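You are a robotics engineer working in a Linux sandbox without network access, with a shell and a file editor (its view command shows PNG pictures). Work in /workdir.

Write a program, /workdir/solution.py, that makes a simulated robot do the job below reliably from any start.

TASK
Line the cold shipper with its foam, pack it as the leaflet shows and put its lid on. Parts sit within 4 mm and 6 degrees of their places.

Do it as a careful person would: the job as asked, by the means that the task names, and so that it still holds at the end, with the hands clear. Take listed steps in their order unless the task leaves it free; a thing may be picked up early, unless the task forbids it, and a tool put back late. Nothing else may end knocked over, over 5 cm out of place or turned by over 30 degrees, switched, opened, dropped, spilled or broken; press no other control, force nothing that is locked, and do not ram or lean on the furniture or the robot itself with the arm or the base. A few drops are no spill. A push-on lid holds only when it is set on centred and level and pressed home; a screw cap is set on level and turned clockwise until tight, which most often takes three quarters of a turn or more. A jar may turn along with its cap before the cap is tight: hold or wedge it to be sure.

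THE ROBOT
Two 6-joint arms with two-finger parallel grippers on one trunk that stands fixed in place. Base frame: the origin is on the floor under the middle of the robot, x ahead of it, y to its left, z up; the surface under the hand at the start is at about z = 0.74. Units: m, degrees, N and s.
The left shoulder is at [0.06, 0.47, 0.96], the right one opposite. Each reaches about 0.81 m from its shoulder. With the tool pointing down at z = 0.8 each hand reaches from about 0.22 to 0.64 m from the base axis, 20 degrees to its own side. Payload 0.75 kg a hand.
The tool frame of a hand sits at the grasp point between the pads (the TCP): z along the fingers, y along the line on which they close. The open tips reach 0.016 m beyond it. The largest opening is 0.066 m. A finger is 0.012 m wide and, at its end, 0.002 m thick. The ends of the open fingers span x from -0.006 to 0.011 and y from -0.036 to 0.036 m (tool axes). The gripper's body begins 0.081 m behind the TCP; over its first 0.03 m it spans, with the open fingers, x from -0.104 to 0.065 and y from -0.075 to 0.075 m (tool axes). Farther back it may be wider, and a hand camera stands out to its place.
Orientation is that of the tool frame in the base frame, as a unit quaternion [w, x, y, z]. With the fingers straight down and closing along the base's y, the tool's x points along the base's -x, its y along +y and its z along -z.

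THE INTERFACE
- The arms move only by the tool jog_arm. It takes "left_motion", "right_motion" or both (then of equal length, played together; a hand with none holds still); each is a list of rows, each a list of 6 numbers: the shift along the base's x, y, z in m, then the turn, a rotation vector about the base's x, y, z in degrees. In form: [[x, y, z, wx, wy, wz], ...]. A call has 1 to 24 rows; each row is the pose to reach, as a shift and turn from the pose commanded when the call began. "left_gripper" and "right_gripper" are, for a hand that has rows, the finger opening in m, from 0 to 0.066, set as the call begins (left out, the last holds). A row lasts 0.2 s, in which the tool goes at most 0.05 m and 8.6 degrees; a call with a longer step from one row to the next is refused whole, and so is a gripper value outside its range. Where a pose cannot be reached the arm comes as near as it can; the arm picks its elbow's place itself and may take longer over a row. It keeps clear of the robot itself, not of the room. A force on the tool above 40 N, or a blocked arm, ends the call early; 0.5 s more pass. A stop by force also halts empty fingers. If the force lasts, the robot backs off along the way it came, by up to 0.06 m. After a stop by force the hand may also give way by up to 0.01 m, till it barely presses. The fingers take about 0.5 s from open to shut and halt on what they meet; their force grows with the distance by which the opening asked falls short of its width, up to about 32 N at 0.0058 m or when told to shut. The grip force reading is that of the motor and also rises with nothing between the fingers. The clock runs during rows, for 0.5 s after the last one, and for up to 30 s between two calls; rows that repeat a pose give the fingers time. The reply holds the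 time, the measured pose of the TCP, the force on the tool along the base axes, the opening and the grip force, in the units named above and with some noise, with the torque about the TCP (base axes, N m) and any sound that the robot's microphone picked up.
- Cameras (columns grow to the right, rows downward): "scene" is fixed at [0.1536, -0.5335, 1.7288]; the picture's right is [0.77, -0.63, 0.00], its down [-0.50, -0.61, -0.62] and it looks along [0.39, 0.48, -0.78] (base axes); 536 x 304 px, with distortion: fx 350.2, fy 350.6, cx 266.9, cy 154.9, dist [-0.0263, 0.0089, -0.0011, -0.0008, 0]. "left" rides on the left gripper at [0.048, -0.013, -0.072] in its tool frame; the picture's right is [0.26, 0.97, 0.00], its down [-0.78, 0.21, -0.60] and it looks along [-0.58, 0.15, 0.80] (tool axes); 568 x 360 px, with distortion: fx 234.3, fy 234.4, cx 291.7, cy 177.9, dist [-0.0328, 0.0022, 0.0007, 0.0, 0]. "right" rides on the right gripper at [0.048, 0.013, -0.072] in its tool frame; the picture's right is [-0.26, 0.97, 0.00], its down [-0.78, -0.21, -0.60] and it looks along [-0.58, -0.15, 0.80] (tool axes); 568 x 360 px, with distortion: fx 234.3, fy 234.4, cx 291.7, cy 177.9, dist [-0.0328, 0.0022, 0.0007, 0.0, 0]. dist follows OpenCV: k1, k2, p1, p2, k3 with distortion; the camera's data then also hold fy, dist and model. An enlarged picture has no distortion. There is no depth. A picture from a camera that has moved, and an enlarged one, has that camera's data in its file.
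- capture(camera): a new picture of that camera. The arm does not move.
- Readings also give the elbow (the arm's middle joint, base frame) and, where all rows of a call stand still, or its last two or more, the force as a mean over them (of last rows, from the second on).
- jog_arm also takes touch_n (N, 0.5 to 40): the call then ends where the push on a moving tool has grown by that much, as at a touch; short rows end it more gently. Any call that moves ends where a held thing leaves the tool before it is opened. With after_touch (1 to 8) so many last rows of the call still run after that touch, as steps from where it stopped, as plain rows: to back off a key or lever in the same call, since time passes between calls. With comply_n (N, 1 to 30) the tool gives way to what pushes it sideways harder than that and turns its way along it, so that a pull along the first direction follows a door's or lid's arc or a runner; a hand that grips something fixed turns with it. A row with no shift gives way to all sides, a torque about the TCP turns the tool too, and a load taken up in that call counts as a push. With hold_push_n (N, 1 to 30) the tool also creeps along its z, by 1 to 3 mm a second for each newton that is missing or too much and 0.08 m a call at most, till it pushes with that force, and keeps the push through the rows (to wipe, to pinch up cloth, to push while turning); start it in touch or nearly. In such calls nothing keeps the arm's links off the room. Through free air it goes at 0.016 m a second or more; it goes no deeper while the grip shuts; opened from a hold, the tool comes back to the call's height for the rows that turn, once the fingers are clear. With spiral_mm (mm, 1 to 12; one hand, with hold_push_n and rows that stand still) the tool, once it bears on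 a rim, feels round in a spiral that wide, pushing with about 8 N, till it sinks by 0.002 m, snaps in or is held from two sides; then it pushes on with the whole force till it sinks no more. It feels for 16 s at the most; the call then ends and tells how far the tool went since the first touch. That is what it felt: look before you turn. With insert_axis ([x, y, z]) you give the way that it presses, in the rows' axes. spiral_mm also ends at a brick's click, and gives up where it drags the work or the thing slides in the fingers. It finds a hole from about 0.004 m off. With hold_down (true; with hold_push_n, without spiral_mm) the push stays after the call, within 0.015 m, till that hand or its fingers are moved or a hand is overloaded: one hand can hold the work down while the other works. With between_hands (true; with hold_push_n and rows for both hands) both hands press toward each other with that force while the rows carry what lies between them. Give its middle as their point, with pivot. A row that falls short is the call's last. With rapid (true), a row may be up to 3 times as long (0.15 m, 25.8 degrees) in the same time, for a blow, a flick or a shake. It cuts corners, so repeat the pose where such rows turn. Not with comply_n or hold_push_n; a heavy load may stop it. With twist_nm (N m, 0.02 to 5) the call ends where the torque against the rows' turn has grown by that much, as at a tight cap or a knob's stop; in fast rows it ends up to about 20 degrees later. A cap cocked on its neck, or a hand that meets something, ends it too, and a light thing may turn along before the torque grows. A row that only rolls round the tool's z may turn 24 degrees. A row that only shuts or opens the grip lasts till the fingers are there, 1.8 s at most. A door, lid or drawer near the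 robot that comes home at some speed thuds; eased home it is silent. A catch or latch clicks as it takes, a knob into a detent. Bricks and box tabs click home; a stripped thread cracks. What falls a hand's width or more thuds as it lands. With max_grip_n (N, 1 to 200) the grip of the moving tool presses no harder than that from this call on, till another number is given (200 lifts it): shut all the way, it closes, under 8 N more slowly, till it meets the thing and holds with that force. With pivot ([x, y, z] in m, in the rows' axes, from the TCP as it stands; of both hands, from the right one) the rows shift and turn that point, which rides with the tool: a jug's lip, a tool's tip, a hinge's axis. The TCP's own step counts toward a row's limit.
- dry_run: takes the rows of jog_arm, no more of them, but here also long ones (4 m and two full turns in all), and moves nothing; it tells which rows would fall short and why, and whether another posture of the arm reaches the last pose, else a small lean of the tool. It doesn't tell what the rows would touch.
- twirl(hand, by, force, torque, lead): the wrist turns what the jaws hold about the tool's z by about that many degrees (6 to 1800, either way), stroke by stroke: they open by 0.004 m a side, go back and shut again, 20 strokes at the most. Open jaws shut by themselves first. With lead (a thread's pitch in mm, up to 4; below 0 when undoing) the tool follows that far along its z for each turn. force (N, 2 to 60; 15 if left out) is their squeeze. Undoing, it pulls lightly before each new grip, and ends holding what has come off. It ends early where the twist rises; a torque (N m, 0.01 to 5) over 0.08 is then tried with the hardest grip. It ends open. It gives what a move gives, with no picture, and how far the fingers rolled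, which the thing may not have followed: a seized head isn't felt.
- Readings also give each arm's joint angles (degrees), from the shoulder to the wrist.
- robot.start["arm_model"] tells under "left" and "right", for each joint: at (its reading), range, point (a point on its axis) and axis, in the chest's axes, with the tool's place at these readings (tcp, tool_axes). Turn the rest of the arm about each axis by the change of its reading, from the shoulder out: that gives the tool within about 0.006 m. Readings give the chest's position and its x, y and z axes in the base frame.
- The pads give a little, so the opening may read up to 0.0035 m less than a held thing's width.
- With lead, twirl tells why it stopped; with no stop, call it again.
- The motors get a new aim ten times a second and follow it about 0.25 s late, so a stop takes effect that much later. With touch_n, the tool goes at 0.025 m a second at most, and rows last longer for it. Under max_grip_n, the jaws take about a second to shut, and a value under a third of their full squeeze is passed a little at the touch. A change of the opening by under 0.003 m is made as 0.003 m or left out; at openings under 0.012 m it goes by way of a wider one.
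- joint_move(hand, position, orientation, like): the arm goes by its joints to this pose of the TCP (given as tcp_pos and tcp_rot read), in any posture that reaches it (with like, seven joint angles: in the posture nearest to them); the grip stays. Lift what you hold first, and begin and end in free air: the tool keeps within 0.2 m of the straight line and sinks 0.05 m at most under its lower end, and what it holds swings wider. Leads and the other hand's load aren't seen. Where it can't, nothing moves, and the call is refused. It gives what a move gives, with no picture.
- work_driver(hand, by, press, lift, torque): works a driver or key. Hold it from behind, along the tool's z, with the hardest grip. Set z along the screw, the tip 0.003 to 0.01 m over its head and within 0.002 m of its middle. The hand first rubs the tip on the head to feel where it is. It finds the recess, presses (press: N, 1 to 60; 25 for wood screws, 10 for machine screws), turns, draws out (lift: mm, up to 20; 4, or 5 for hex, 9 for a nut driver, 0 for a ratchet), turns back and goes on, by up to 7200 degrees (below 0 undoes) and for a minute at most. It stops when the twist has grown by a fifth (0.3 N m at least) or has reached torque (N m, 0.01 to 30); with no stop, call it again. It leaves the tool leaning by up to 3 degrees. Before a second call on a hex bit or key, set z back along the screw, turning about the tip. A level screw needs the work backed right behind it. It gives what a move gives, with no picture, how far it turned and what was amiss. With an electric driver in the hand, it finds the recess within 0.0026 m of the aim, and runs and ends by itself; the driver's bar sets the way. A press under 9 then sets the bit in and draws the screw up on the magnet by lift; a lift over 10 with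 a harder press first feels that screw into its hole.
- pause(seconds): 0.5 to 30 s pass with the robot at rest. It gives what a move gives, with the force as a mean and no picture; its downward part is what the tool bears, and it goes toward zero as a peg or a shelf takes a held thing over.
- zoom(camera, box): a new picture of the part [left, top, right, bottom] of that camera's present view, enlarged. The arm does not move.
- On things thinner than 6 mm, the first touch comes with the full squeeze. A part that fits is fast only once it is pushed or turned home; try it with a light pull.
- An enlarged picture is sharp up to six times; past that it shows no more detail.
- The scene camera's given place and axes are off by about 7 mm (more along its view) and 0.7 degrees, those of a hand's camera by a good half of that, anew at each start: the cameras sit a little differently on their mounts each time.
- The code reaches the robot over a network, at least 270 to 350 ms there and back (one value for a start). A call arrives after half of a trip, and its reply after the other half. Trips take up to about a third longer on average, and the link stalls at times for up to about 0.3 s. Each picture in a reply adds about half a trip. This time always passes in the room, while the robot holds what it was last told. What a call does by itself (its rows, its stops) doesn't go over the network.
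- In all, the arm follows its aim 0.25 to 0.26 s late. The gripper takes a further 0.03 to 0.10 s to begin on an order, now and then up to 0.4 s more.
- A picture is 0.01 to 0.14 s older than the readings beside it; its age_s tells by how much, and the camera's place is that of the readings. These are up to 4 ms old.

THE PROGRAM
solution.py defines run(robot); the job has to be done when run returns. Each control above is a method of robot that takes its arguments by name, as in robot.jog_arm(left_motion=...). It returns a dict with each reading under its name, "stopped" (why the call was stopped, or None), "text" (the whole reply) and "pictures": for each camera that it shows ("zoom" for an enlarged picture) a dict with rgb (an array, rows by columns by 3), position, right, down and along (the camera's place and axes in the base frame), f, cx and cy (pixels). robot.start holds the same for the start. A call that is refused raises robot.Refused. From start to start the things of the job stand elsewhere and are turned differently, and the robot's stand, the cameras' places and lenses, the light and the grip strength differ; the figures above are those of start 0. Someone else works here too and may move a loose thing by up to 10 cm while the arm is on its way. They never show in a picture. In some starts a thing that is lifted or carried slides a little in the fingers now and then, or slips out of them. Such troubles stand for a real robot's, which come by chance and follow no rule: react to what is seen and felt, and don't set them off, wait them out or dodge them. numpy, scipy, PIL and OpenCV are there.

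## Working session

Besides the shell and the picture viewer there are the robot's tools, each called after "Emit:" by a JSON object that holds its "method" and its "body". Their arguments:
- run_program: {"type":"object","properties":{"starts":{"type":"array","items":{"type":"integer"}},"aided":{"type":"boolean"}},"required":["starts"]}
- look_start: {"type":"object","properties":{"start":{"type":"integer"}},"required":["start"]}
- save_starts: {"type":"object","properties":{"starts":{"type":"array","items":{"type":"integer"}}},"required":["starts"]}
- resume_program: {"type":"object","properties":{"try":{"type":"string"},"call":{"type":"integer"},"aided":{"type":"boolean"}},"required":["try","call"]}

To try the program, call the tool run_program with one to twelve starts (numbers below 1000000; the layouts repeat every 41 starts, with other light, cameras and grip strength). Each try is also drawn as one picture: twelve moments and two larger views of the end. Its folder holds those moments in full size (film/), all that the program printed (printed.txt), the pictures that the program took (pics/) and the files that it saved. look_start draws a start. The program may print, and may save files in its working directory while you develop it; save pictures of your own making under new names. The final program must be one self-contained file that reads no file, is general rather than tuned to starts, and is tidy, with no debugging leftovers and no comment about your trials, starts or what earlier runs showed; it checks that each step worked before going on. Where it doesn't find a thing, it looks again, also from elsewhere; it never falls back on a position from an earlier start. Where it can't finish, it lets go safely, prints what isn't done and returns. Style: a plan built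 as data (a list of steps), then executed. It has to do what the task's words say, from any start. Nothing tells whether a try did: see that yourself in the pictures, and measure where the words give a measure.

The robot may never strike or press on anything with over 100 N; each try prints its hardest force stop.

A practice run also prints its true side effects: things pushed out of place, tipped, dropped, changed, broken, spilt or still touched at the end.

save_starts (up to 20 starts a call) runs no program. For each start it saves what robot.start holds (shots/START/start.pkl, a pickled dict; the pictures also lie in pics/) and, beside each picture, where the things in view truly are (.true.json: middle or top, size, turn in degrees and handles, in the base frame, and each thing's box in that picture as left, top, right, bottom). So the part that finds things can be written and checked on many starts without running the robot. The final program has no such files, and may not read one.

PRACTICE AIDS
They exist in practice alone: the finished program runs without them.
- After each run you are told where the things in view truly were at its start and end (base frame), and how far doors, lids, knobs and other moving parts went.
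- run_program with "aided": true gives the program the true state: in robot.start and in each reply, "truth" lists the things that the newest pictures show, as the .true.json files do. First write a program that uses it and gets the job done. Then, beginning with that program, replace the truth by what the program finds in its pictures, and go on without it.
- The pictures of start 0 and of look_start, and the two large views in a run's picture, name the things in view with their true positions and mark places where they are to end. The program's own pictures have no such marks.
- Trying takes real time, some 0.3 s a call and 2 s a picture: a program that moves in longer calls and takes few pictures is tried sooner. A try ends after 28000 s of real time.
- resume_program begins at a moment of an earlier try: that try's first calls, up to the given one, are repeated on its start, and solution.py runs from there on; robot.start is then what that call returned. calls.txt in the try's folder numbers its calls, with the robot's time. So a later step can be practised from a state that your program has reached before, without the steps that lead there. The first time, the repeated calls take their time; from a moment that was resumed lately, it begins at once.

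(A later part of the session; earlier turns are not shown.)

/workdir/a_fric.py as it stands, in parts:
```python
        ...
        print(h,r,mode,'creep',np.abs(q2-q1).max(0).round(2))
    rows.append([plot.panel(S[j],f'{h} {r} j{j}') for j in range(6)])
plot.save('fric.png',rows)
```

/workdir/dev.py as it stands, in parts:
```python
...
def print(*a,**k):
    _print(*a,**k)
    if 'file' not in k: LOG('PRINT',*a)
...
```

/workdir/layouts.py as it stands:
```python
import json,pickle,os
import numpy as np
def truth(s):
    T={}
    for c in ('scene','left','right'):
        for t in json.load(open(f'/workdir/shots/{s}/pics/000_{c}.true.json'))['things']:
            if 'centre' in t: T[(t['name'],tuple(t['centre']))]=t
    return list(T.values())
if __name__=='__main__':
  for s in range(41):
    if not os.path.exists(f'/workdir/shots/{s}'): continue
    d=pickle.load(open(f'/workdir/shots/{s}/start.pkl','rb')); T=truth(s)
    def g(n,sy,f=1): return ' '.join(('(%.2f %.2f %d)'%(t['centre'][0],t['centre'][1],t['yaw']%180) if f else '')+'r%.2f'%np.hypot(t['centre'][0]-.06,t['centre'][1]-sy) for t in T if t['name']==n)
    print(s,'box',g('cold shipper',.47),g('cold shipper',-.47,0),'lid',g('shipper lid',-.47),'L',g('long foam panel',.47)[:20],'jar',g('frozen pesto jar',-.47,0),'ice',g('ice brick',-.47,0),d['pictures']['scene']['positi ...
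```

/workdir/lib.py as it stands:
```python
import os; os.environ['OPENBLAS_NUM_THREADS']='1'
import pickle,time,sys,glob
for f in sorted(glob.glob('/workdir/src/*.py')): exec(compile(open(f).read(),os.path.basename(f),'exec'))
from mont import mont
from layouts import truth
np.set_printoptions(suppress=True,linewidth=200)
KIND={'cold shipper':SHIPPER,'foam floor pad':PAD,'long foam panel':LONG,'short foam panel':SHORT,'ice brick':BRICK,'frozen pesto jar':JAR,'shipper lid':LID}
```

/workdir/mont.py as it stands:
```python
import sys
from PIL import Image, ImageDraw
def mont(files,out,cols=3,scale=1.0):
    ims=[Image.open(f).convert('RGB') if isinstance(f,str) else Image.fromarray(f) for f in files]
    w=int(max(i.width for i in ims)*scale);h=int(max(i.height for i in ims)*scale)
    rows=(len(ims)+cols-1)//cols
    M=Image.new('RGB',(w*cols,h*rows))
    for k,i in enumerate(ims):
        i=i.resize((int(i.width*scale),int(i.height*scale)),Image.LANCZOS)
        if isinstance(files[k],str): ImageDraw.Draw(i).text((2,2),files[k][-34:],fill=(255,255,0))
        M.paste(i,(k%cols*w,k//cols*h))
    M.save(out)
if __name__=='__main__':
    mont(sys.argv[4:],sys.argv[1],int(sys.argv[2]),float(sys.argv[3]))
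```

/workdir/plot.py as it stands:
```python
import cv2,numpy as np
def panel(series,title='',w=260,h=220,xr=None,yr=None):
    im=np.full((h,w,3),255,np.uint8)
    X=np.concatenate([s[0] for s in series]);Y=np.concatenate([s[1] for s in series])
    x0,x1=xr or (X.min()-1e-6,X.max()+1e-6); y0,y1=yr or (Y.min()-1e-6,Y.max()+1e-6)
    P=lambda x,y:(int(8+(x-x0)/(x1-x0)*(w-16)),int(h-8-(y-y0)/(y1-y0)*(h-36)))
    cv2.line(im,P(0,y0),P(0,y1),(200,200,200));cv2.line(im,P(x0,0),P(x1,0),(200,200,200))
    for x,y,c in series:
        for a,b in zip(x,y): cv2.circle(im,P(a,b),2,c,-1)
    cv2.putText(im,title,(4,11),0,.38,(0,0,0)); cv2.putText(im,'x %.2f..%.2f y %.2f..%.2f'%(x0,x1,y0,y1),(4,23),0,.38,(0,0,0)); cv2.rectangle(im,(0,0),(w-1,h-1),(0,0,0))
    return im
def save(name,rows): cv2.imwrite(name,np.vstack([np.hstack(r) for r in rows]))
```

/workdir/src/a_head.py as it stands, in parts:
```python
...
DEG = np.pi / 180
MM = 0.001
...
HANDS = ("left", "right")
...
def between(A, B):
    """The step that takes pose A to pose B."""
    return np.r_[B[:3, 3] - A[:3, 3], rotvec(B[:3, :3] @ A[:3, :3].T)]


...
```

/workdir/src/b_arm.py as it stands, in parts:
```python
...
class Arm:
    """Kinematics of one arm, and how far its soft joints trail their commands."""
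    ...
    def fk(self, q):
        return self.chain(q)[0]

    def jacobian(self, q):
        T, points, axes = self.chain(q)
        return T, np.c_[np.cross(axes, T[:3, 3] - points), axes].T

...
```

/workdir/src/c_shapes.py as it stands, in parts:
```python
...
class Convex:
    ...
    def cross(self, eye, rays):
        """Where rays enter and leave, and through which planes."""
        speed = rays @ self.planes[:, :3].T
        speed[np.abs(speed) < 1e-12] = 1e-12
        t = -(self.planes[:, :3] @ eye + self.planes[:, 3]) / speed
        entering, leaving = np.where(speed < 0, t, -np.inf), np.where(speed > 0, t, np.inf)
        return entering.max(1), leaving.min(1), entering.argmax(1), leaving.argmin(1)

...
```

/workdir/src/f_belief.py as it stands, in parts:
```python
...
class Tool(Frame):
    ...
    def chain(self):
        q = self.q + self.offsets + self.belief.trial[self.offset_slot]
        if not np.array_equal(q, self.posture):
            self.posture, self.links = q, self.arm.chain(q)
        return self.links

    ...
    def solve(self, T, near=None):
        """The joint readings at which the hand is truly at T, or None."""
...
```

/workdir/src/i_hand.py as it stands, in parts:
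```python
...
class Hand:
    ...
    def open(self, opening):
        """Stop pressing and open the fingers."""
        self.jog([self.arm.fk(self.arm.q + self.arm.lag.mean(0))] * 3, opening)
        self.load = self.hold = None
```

View /workdir/fric.png

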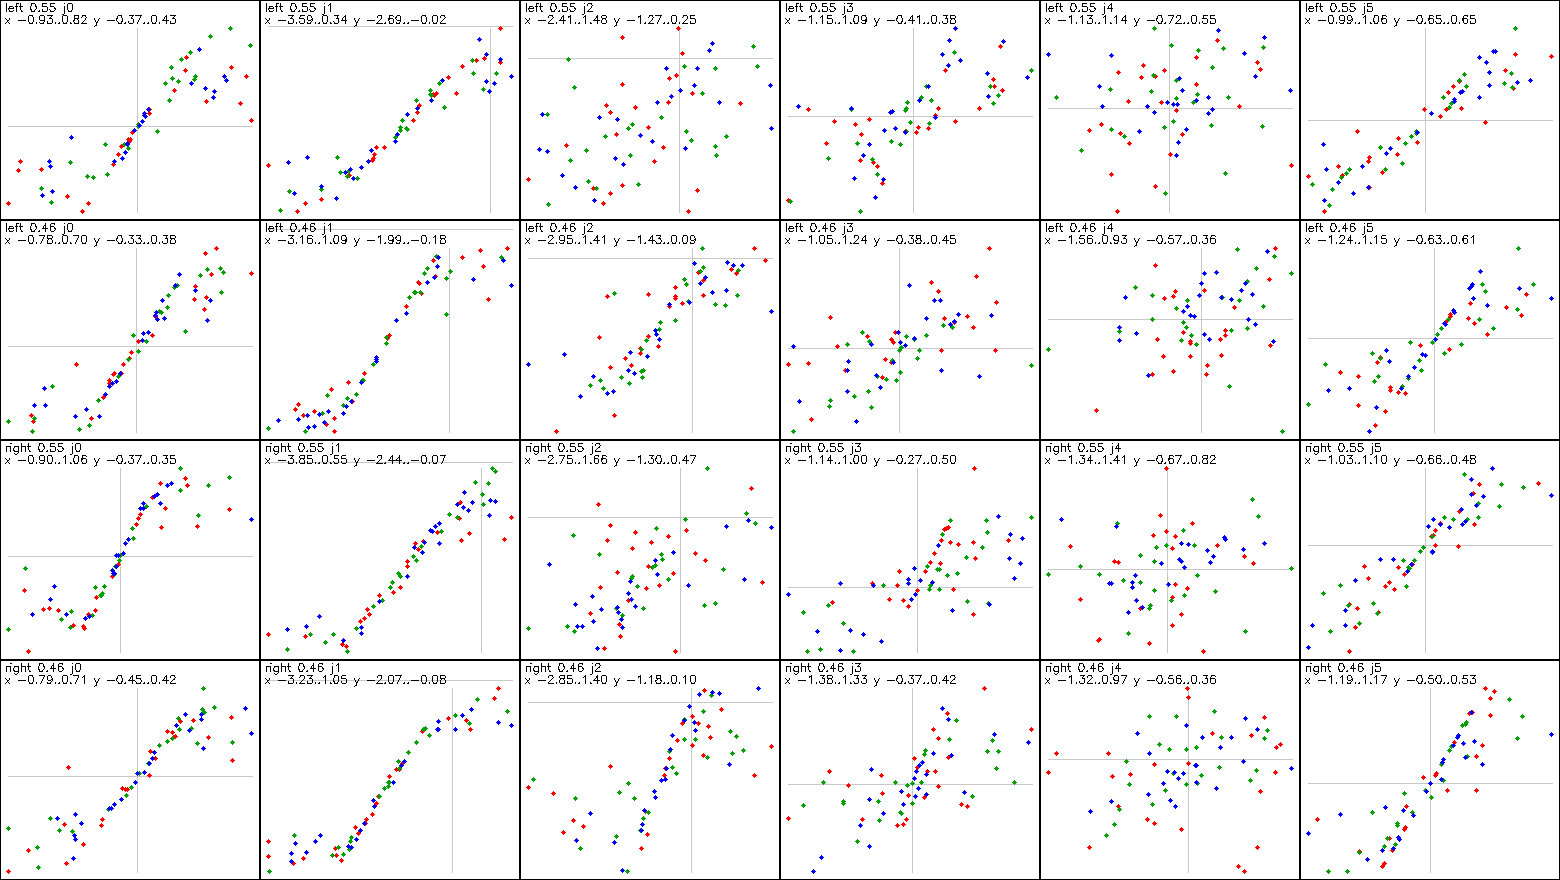

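```bash
cd /workdir && cat > a_fric2.py <<'E'
from lib import *
import plot
from scipy.optimize import least_squares
rows=[]
for st in (3,20):
  rec,start=pickle.load(open(f'runs/013_start{st}/fric.pkl','rb'))
  for i,(h,r) in enumerate(product(HANDS,(.55,.46))):
    arm=Arm(h,start)
    R=[x for x in rec if x[:2]==(h,r)]
    C=np.array([x[3] for x in R])/DEG; q2=np.array([x[5] for x in R])/DEG
    ok=np.array([k%25!=0 for k in range(1,75)])
    x=(C[1:]-q2[:-1])[ok]; y=(C-q2)[1:][ok]; res=np.zeros_like(y); P=[]
    for j in range(6):
        f=lambda p:np.clip(x[:,j],p[0],p[1])*(1-p[2])+p[2]*(p[0]+p[1])/2-y[:,j]
        s=least_squares(f,[*np.percentile(y[:,j],[15,85]),0]); res[:,j]=s.fun; P.append(s.x)
    J=arm.jacobian(q2.mean(0)*DEG)[1]
    c=res*DEG@J.T/np.repeat([MM,DEG],3)
    print(st,h,r,'joint sd',res.std(0).round(2),'cart sd',c.std(0).round(2)); print('    ',np.round(P,2).tolist())
    W=np.array([list(x_[6])+list(x_[7]) for x_ in R]); tau=np.array([arm.jacobian(q*DEG)[1].T@w for q,w in zip(q2,W)])
    if st==3: rows.append([plot.panel([((C-q2)[:,j],tau[:,j],(0,0,255))],f'{h} {r} j{j}') for j in range(6)])
plot.save('fric.png',rows)
E
python3 a_fric2.py
```

```text
3 left 0.55 joint sd [0.07 0.18 0.33 0.11 0.26 0.11] cart sd [0.89 0.68 1.61 0.17 0.23 0.11]
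     [[-0.31, 0.3, 0.23], [-2.53, -0.4, 0.17], [-1.1, -0.02, 0.62], [-0.31, 0.33, 0.5], [-0.37, 0.46, 0.75], [-0.52, 0.45, 0.23]]
3 left 0.46 joint sd [0.05 0.11 0.18 0.12 0.18 0.12] cart sd [0.59 0.52 0.84 0.13 0.16 0.12]
     [[-0.26, 0.25, 0.05], [-1.91, -0.33, 0.08], [-1.11, 0.04, 0.33], [-0.23, 0.23, 0.47], [-0.12, 0.13, 0.61], [-0.36, 0.32, 0.17]]
3 right 0.55 joint sd [0.05 0.15 0.33 0.11 0.28 0.1 ] cart sd [0.62 0.59 1.48 0.14 0.21 0.1 ]
     [[-0.23, 0.24, 0.03], [-2.36, -0.44, 0.11], [-1.1, 0.04, 0.57], [-0.23, 0.25, 0.45], [-0.28, 0.27, 0.68], [-0.67, 0.59, 0.36]]
3 right 0.46 joint sd [0.07 0.09 0.16 0.11 0.18 0.1 ] cart sd [0.63 0.67 0.86 0.14 0.17 0.1 ]
     [[-0.29, 0.27, 0.06], [-1.89, -0.36, 0.05], [-0.84, -0.14, 0.07], [-0.22, 0.24, 0.44], [-0.12, -0.0, 0.12], [-0.41, 0.38, 0.17]]
20 left 0.55 joint sd [0.04 0.09 0.25 0.11 0.22 0.11] cart sd [0.66 0.49 1.1  0.12 0.19 0.1 ]
     [[-0.34, 0.34, 0.01], [-2.31, -0.47, 0.04], [-1.12, 0.03, 0.49], [-0.37, 0.34, 0.65], [-0.26, 0.28, 0.67], [-0.38, 0.35, 0.13]]
20 left 0.46 joint sd [0.06 0.09 0.13 0.11 0.18 0.12] cart sd [0.52 0.45 0.74 0.12 0.18 0.12]
     [[-0.32, 0.36, 0.03], [-1.86, -0.35, 0.06], [-0.96, -0.15, 0.13], [-0.89, 0.86, 0.79], [-0.17, 0.15, 0.61], [-0.62, 0.57, 0.36]]
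20 right 0.55 joint sd [0.05 0.1  0.21 0.12 0.24 0.08] cart sd [0.69 0.55 1.02 0.15 0.2  0.1 ]
     [[-0.34, 0.37, 0.03], [-2.17, -0.49, 0.01], [-1.13, -0.11, 0.29], [-0.18, 0.23, 0.41], [-0.36, 0.45, 0.84], [-0.53, 0.53, 0.26]]
20 right 0.46 joint sd [0.04 0.07 0.12 0.1  0.17 0.11] cart sd [0.62 0.46 0.74 0.13 0.18 0.12]
     [[-0.32, 0.32, 0.01], [-1.89, -0.29, 0.07], [-1.03, -0.09, 0.09], [-0.51, 0.53, 0.71], [-0.02, 0.04, 0.12], [-0.47, 0.46, 0.31]]
```

View /workdir/fric.png

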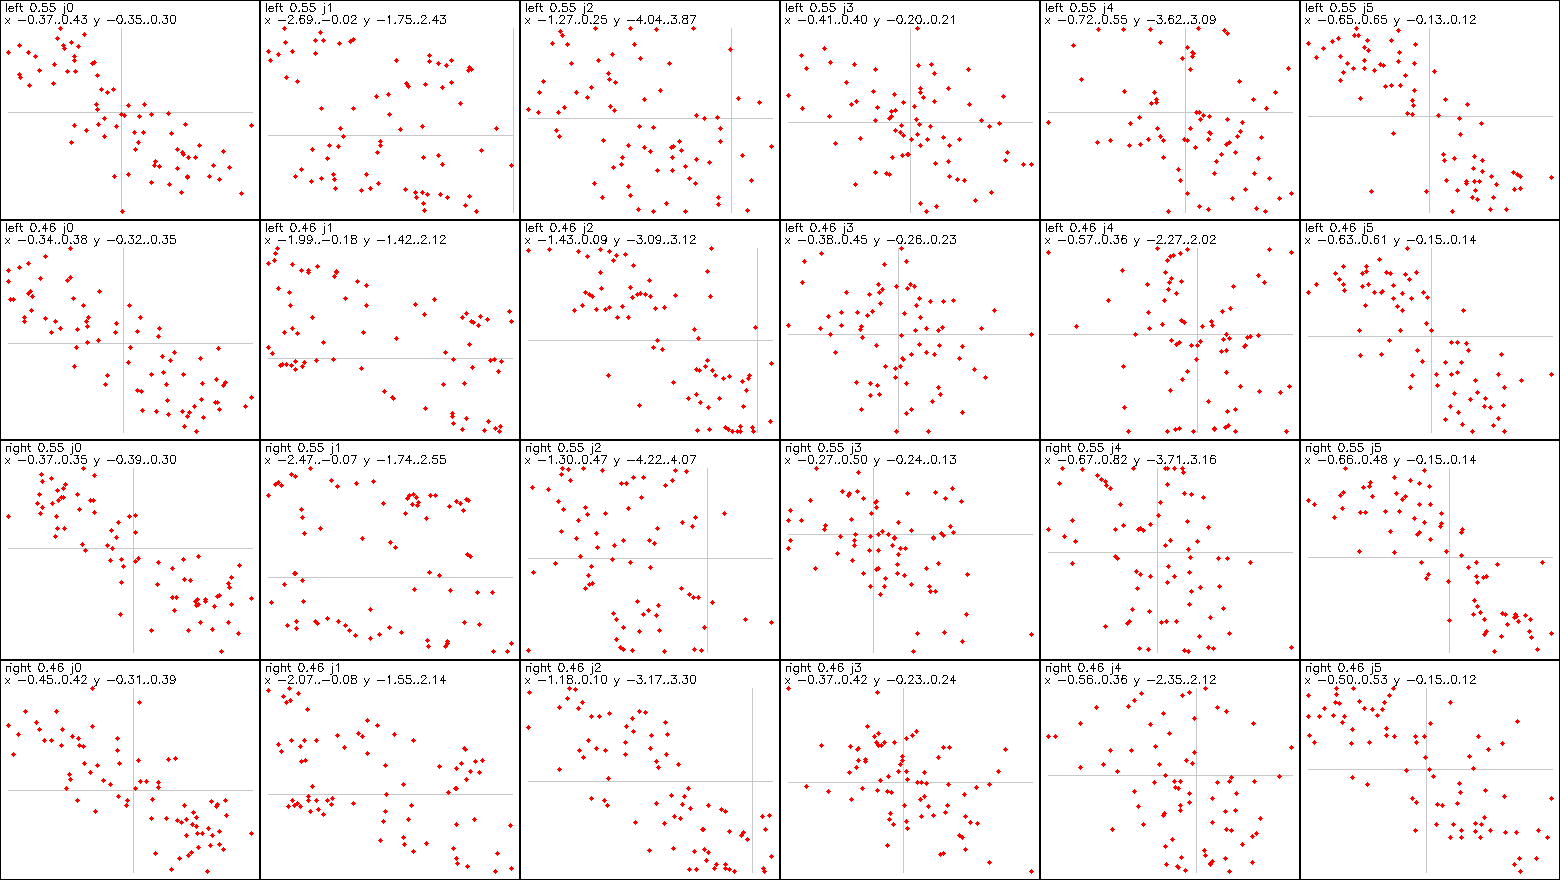

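```bash
cd /workdir && ls runs/*/moves.pkl; cat > a_fric3.py <<'E'
from lib import *
import plot
rows=[]; ALL=[]
for f in sorted(glob.glob('runs/*/moves.pkl')):
    M=pickle.load(open(f,'rb')); st=int(f.split('start')[1].split('/')[0])
    if len(M)<20 or len(M[0])<8: continue
    start=pickle.load(open(f'shots/{st}/start.pkl','rb')); print(f,len(M))
    arms={h:Arm(h,start) for h in HANDS}
    for h,q0,qt,C,q,free,load,W in M:
        if not free or C is None: continue
        a=arms[h]; T,J=a.jacobian(qt); d=np.linalg.solve(J,between(a.fk(q0),T))
        _,P,A=a.chain(q); 
        lever=lambda j,p: np.cross(A[j],p-P[j])[2]
        ALL.append((st,h,load,d/DEG,(C-q)/DEG,[lever(1,P[2]),lever(1,P[4]),lever(1,T[:3,3]),lever(2,P[4]),lever(2,T[:3,3]),lever(4,T[:3,3])]))
pickle.dump(ALL,open('lags.pkl','wb'))
col={None:(0,0,0),'ice brick':(255,0,0)}
for sgn in (1,-1):
    row=[]
    for j,l in zip(range(6),(1,1,4,1,5,1)):
        S=[(np.array([x[5][l]]),np.array([x[4][j]]),col.get(x[2],(0,160,0))) for x in ALL if x[3][j]*sgn>1.5]
        row.append(plot.panel(S,f'j{j} {sgn}',h=300))
    rows.append(row)
plot.save('fric.png',rows)
for j,ls in ((0,[1]),(1,[0,1,2]),(2,[3,4]),(3,[]),(4,[5]),(5,[])):
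  for sgn in (1,-1):
    S=[x for x in ALL if x[3][j]*sgn>1.5 and x[2]!='ice brick']
    if not S: continue
    X=np.array([[1]+[x[5][l] for l in ls] for x in S]); y=np.array([x[4][j] for x in S]); c=np.linalg.lstsq(X,y,rcond=None)[0]; print(j,sgn,len(S),c.round(2),(X@c-y).std().round(2))
E
python3 a_fric3.py
```

```text
runs/010_start18/moves.pkl
runs/010_start23/moves.pkl
runs/010_start5/moves.pkl
runs/010_start7/moves.pkl
runs/011_start3/moves.pkl
runs/011_start9/moves.pkl
runs/012_start3/moves.pkl
runs/013_start20/moves.pkl
runs/013_start3/moves.pkl
runs/012_start3/moves.pkl 213
0 1 13 [0.47 0.57] 0.12
0 -1 17 [-0.41 -0.33] 0.16
1 1 29 [-0.04 -0.54  0.97 -0.15] 0.14
1 -1 24 [-0.41  0.49  4.13 -1.41] 0.15
2 1 19 [-0.49 -8.77  6.68] 0.37
2 -1 37 [-1.42 -3.24  1.95] 0.3
3 1 11 [0.17] 0.18
3 -1 7 [-0.07] 0.18
4 1 37 [ 0.05 -0.8 ] 0.25
4 -1 32 [-0.17 -0.73] 0.26
5 1 12 [0.34] 0.2
5 -1 20 [-0.42] 0.26
```

View /workdir/fric.png

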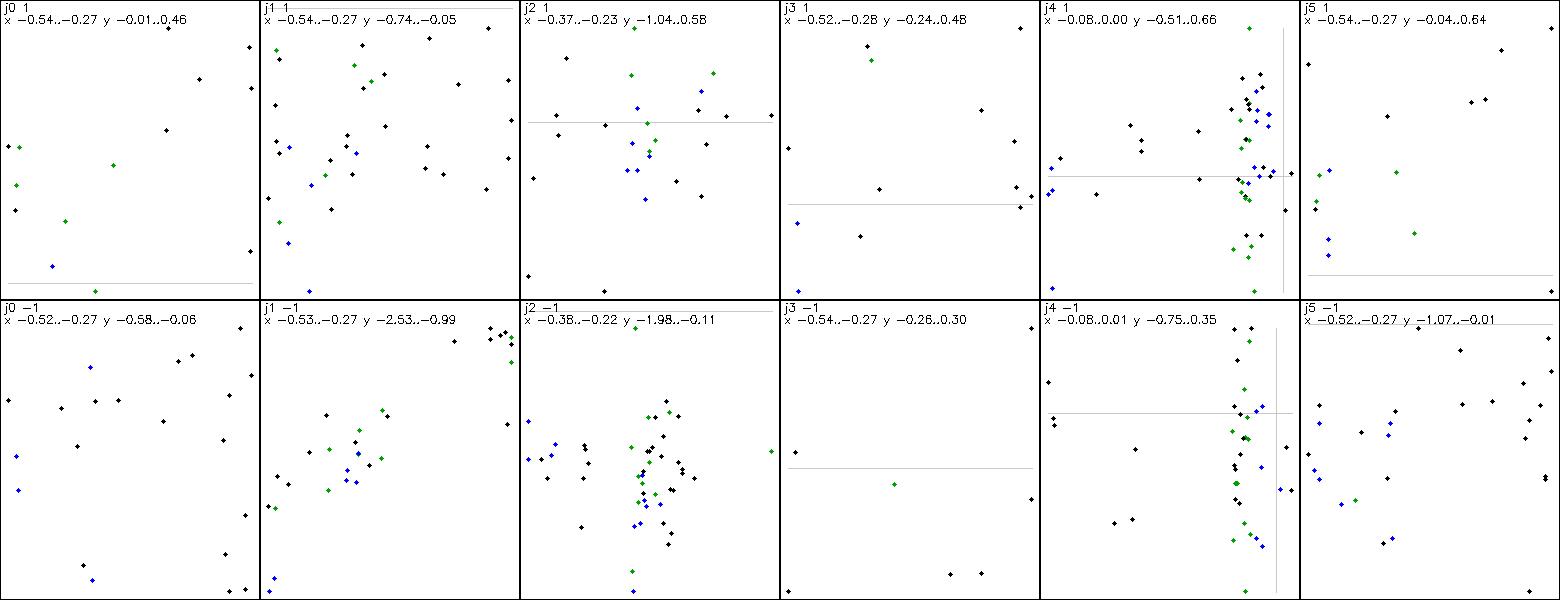

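```bash
cd /workdir && awk -F'[][ ]' '$2>=236 && $2<=362' runs/012_start3/log.txt | grep -v glide | cut -c1-190 | head -70
```

```text
[237 357]   fit cold shipper ['l95', 's96', 'r97'] q0.86 w0.80 s104 z1.6  d(0.0 -0.3 0.1 0.0 0.0 -0.0)  err(-10.8 2.4 -0.1) yaw 0.3 tilt 0.2/0
[237 357]   fit short foam panel ['l95', 's96', 'r97'] q0.71 w0.64 s38 z4.0  d(-0.0 2.5 0.2 1.5 0.1 0.0) sq-0.38 err(-9.6 3.8 -0.5) yaw -0.5 tilt 1.5/1
[237 357]   fit short foam panel ['l95', 's96', 'r97'] q0.70 w0.63 s39 z1.5  d(1.2 3.1 -0.2 1.8 -0.8 -0.0) sq-0.38 err(-9.2 3.3 -0.9) yaw -0.6 tilt 1.8/1
[237 357] REL est(-106.7 -0.8 76.7) yaw 0.1 tilt 1.5 true(-105.3 -0.1 77.0) yaw 1 tilt 1
[248 371]   fit cold shipper ['l98', 's99', 'r100'] q0.88 w0.87 s104 z1.6  d(0.2 0.3 -0.0 -0.0 -0.0 -0.1)  err(-10.9 3.0 -0.1) yaw 0.3 tilt 0.3/0
[248 371] PLACED short foam panel est(-106.6 1.4 62.7) yaw -0.2 tilt 0.6 true(-106.1 1.1 64.0) yaw 0 tilt 0
[248 371] PRINT stand the second short panel in (np.float64(0.0019436850904429293), np.float64(0.011730701130827678))
[248 371] GRASP ice brick left (0.336 -0.058 0.833) head -68 lean 20 w17
[252 379]   fit ice brick ['l101', 'r102'] q0.96 w0.94 s85 z2.7  d(0.7 0.6 -0.0 -0.0 -0.0 0.2)  err(-11.4 2.4 0.5) yaw -0.3 tilt 0.0/0
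[256 386]   fit ice brick ['l103'] q0.97 w0.94 s42 z1.0  d(0.3 0.0 -0.0 -0.0 0.0 -0.0)  err(-11.0 2.3 0.5) yaw -0.3 tilt 0.0/0
[263 399]   fit cold shipper ['l104', 'r105'] q0.78 w0.74 s40 z2.5  d(1.1 -0.6 -0.0 -0.0 -0.0 0.1)  err(-12.2 2.9 -0.1) yaw 0.4 tilt 0.3/0
[263 399]   fit cold shipper ['l104', 'r105'] q0.78 w0.75 s40 z2.2  d(1.9 -1.1 -0.0 -0.0 -0.0 0.3)  err(-13.1 3.2 -0.1) yaw 0.5 tilt 0.3/0
[263 399]   fit ice brick ['l104', 'r105'] q0.89 w0.84 s81 z7.6 BAD d(-0.7 0.3 0.5 -0.1 0.6 0.5)  err(-8.5 2.8 -0.8) yaw 0.4 tilt 1.2/1
[263 399]   fit ice brick ['l104', 'r105'] q0.90 w0.84 s81 z7.6 BAD d(-0.7 0.3 0.5 -0.2 0.7 0.5)  err(-8.5 2.9 -0.8) yaw 0.4 tilt 1.1/1
[263 399] PRINT cannot see the ice brick in the hand
[263 399] REL est(73.4 2.5 181.6) yaw 0.6 tilt 1.0 true(78.3 2.8 183.0) yaw 1 tilt 1
[269 406]   fit cold shipper ['l106', 'r107'] q0.66 w0.53 s37 z2.3  d(0.3 0.8 -0.1 -0.0 0.0 0.0)  err(-12.3 2.1 -0.2) yaw 0.4 tilt 0.3/0
[269 406]   fit cold shipper ['l106', 'r107'] q0.65 w0.53 s37 z1.5  d(0.1 0.3 -0.0 0.0 0.0 -0.1)  err(-12.3 2.5 -0.2) yaw 0.3 tilt 0.3/0
[271 406]   fit cold shipper ['s109'] q0.47 w0.44 s18 z1.0 BAD d(-8.9 5.8 0.0 -0.0 -0.0 -2.7)  err(-46.6 -51.9 0.0) yaw -89.7 tilt 0.0/0
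[271 406]   fit cold shipper ['s109'] q0.47 w0.45 s18 z3.4 BAD d(-4.0 9.0 0.0 -0.0 -0.0 -32.6)  err(-46.8 -51.0 0.0) yaw -89.6 tilt 0.0/0
[272 406]   fit cold shipper ['s110'] q0.24 w0.19 s10 z1.9 BAD d(12.1 11.0 0.0 -0.0 0.0 -17.8)  err(-147.2 -26.3 0.0) yaw 0.2 tilt 0.0/0
[272 406]   fit cold shipper ['s110'] q0.19 w0.18 s8 z1.5 BAD d(-22.7 -17.3 0.0 -0.0 0.0 11.9)  err(-174.9 -31.9 0.0) yaw -0.1 tilt 0.0/0
[273 406]   fit cold shipper ['s111'] q0.79 w0.74 s30 z1.7  d(-1.3 -23.7 0.0 0.0 -0.0 -2.5)  err(-11.2 3.1 0.0) yaw 0.5 tilt 0.0/0
[273 406] search cold shipper 108 True like 0.73 (0.355 0.099) 12 err(-11.2 3.1 0.0) yaw 0.5 tilt 0.0/0
[273 406]   fit cold shipper ['l106', 'r107'] q0.62 w0.45 s39 z1.8  d(-0.9 -0.7 0.0 -0.0 0.0 -0.1)  err(-11.9 2.2 0.0) yaw 0.3 tilt 0.0/0
[273 406]   fit ice brick ['l106', 'r107'] q0.93 w0.88 s84 z8.9 BAD d(-0.4 -0.3 0.3 -0.4 0.4 0.8)  err(-9.2 2.6 -1.4) yaw 1.0 tilt 0.5/0
[273 406]   fit ice brick ['l106', 'r107'] q0.93 w0.88 s84 z8.9 BAD d(-0.5 -0.3 0.3 -0.5 0.4 0.8)  err(-9.2 2.6 -1.4) yaw 1.0 tilt 0.5/0
[273 406] PRINT cannot see the ice brick in the hand
[273 406] REL est(-76.7 0.1 159.8) yaw 0.2 tilt 0.3 true(-81.8 0.0 161.0) yaw 0 tilt 0
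[285 444]   fit cold shipper ['l112', 's113', 'r114'] q0.80 w0.77 s93 z5.2  d(0.7 -1.1 0.0 -0.0 -0.0 -0.2)  err(-11.1 1.3 0.0) yaw 0.1 tilt 0.0/0
[285 444]   fit ice brick ['l112', 's113', 'r114'] q0.87 w0.69 s73 z3.5  d(-0.4 0.6 0.2 0.6 0.2 0.7)  err(-12.5 1.2 -1.1) yaw 0.1 tilt 0.7/0
[285 444] REL est(78.0 1.6 85.8) yaw 1.0 tilt 0.7 true(79.1 1.6 87.0) yaw 1 tilt 0
[292 451]   fit cold shipper ['l115', 's116', 'r117'] q0.80 w0.79 s89 z2.8  d(-0.1 0.1 0.0 -0.0 -0.0 0.1)  err(-11.6 1.4 0.1) yaw 0.2 tilt 0.0/0
[292 451]   fit cold shipper ['l115', 's116', 'r117'] q0.80 w0.79 s89 z2.8  d(-0.1 0.1 0.0 -0.0 -0.0 0.1)  err(-11.6 1.4 0.1) yaw 0.2 tilt 0.0/0
[292 451]   fit ice brick ['l115', 's116', 'r117'] q0.83 w0.62 s65 z2.3  d(0.5 -0.2 -0.1 -0.1 -0.3 0.1)  err(-12.6 1.6 -1.1) yaw 0.8 tilt 0.3/1
[292 451] REL est(79.5 -1.6 76.7) yaw -0.3 tilt 0.4 true(80.4 -1.8 78.0) yaw -1 tilt 1
[302 464]   fit cold shipper ['l118', 's119', 'r120'] q0.84 w0.83 s97 z2.8  d(1.4 0.1 -0.0 -0.0 -0.0 -0.2)  err(-12.3 0.8 0.1) yaw -0.1 tilt 0.1/0
[302 464] PLACED ice brick est(81.2 0.8 59.5) yaw 0.2 tilt 0.1 true(81.8 -0.0 60.0) yaw 0 tilt 0
[302 464] PRINT put the first ice brick in its slot (np.float64(0.0017226990155843056), np.float64(0.0030354797540367386))
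[302 464] GRASP ice brick right (0.375 -0.148 0.804) head -18 lean 0 w22
[309 480]   fit ice brick ['r121', 's122', 'l123'] q0.96 w0.94 s125 z3.3  d(0.6 0.1 -0.0 0.0 0.0 -0.1)  err(-12.1 2.4 0.5) yaw 0.1 tilt 0.0/0
[313 487]   fit ice brick ['r124'] q0.90 w0.85 s40 z1.0  d(-0.6 0.4 -0.0 -0.0 -0.0 0.1)  err(-11.5 1.9 0.5) yaw 0.2 tilt 0.0/0
[320 499]   fit ice brick ['r125'] q0.95 w0.92 s42 z1.5  d(-0.1 -0.3 0.4 -0.9 0.1 0.1)  err(-11.0 1.9 -0.3) yaw 0.5 tilt 1.1/1
[320 499] REL est(-52.8 -154.7 64.6) yaw -11.5 tilt 1.1 true(-53.5 -155.3 65.0) yaw -12 tilt 1
[326 507]   fit ice brick ['r126', 's127', 'l128'] q0.97 w0.95 s126 z1.6  d(0.5 -0.3 -0.0 -0.0 0.0 -0.0)  err(-12.4 1.8 0.5) yaw 0.5 tilt 0.0/0
[326 507] GRASP ice brick left (0.335 -0.065 0.833) head -59 lean 20 w17
[333 522]   fit ice brick ['l129', 'r130'] q0.97 w0.95 s85 z2.7  d(-0.8 0.1 -0.0 0.0 -0.0 -0.0)  err(-11.6 1.6 0.5) yaw 0.5 tilt 0.0/0
[337 529]   fit ice brick ['l131'] q0.93 w0.84 s41 z2.1  d(-0.4 -0.0 0.1 0.0 -0.0 -0.0)  err(-11.2 1.7 0.5) yaw 0.5 tilt 0.0/0
[344 543]   fit cold shipper ['l132', 'r133'] q0.73 w0.70 s37 z2.1  d(0.8 1.0 -0.1 0.0 0.0 0.1)  err(-10.9 2.0 -0.0) yaw 0.0 tilt 0.1/0
[344 543]   fit cold shipper ['l132', 'r133'] q0.73 w0.70 s37 z1.9  d(0.9 1.4 -0.1 0.0 0.0 0.1)  err(-10.8 2.4 -0.0) yaw 0.0 tilt 0.1/0
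[344 543]   fit ice brick ['l132', 'r133'] q0.92 w0.87 s84 z4.5  d(0.9 -0.6 1.0 -0.1 -0.7 0.1)  err(-8.8 2.5 -0.7) yaw 0.0 tilt 1.2/1
[344 543] REL est(-79.9 -2.8 189.4) yaw 0.3 tilt 1.2 true(-80.5 -3.3 190.0) yaw 0 tilt 1
[350 550]   fit cold shipper ['l134', 'r135'] q0.71 w0.61 s44 z2.6  d(0.8 0.2 -0.1 0.0 -0.0 -0.0)  err(-8.4 1.8 -0.1) yaw -0.3 tilt 0.0/0
[350 550]   fit cold shipper ['l134', 'r135'] q0.71 w0.59 s44 z3.6  d(0.6 -0.1 -0.1 0.0 -0.0 0.1)  err(-8.5 1.4 -0.1) yaw -0.1 tilt 0.0/0
[352 550]   fit cold shipper ['s137'] q0.28 w0.20 s11 z1.7 BAD d(50.2 -0.5 0.0 -0.0 -0.0 -3.0)  err(-100.5 -17.0 0.0) yaw -0.0 tilt 0.0/0
[352 550]   fit cold shipper ['s137'] q0.16 w0.15 s7 z1.1 BAD d(-8.6 -2.5 -0.0 -0.0 0.0 -10.8)  err(-139.7 -51.0 -0.0) yaw 22.2 tilt 0.0/0
[353 550]   fit cold shipper ['s138'] q0.53 w0.50 s20 z0.7 BAD d(1.9 -7.5 -0.0 -0.0 -0.0 -3.0)  err(-47.0 -53.0 -0.0) yaw -90.0 tilt 0.0/0
[353 550]   fit cold shipper ['s138'] q0.86 w0.85 s33 z4.8  d(7.1 -63.9 -0.0 -0.0 0.0 42.1)  err(-14.3 2.0 -0.0) yaw 0.1 tilt 0.0/0
[353 550] search cold shipper 136 True like 0.62 (0.354 0.099) -168 err(-14.3 2.0 -0.0) yaw 0.1 tilt 0.0/0
[353 550]   fit cold shipper ['l134', 'r135'] q0.70 w0.56 s41 z4.2  d(-4.5 1.6 -0.1 -0.0 0.0 -0.1)  err(-9.6 1.4 -0.1) yaw -0.0 tilt 0.0/0
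[353 550]   fit ice brick ['l134', 'r135'] q0.91 w0.86 s80 z2.3  d(-0.4 0.2 0.0 0.1 0.3 -0.0)  err(-9.8 1.5 -0.6) yaw 0.6 tilt 0.6/1
[353 550] REL est(77.5 -2.3 157.5) yaw -0.4 tilt 0.6 true(77.2 -2.1 158.0) yaw -1 tilt 1
[362 585] PRINT the ice brick caught on an edge
```

```bash
cd /workdir && d=runs/012_start3/v; python3 mont.py m.png 2 1.4 $d/106.jpg $d/107.jpg $d/118.jpg $d/120.jpg
```

```text
(no output)
```

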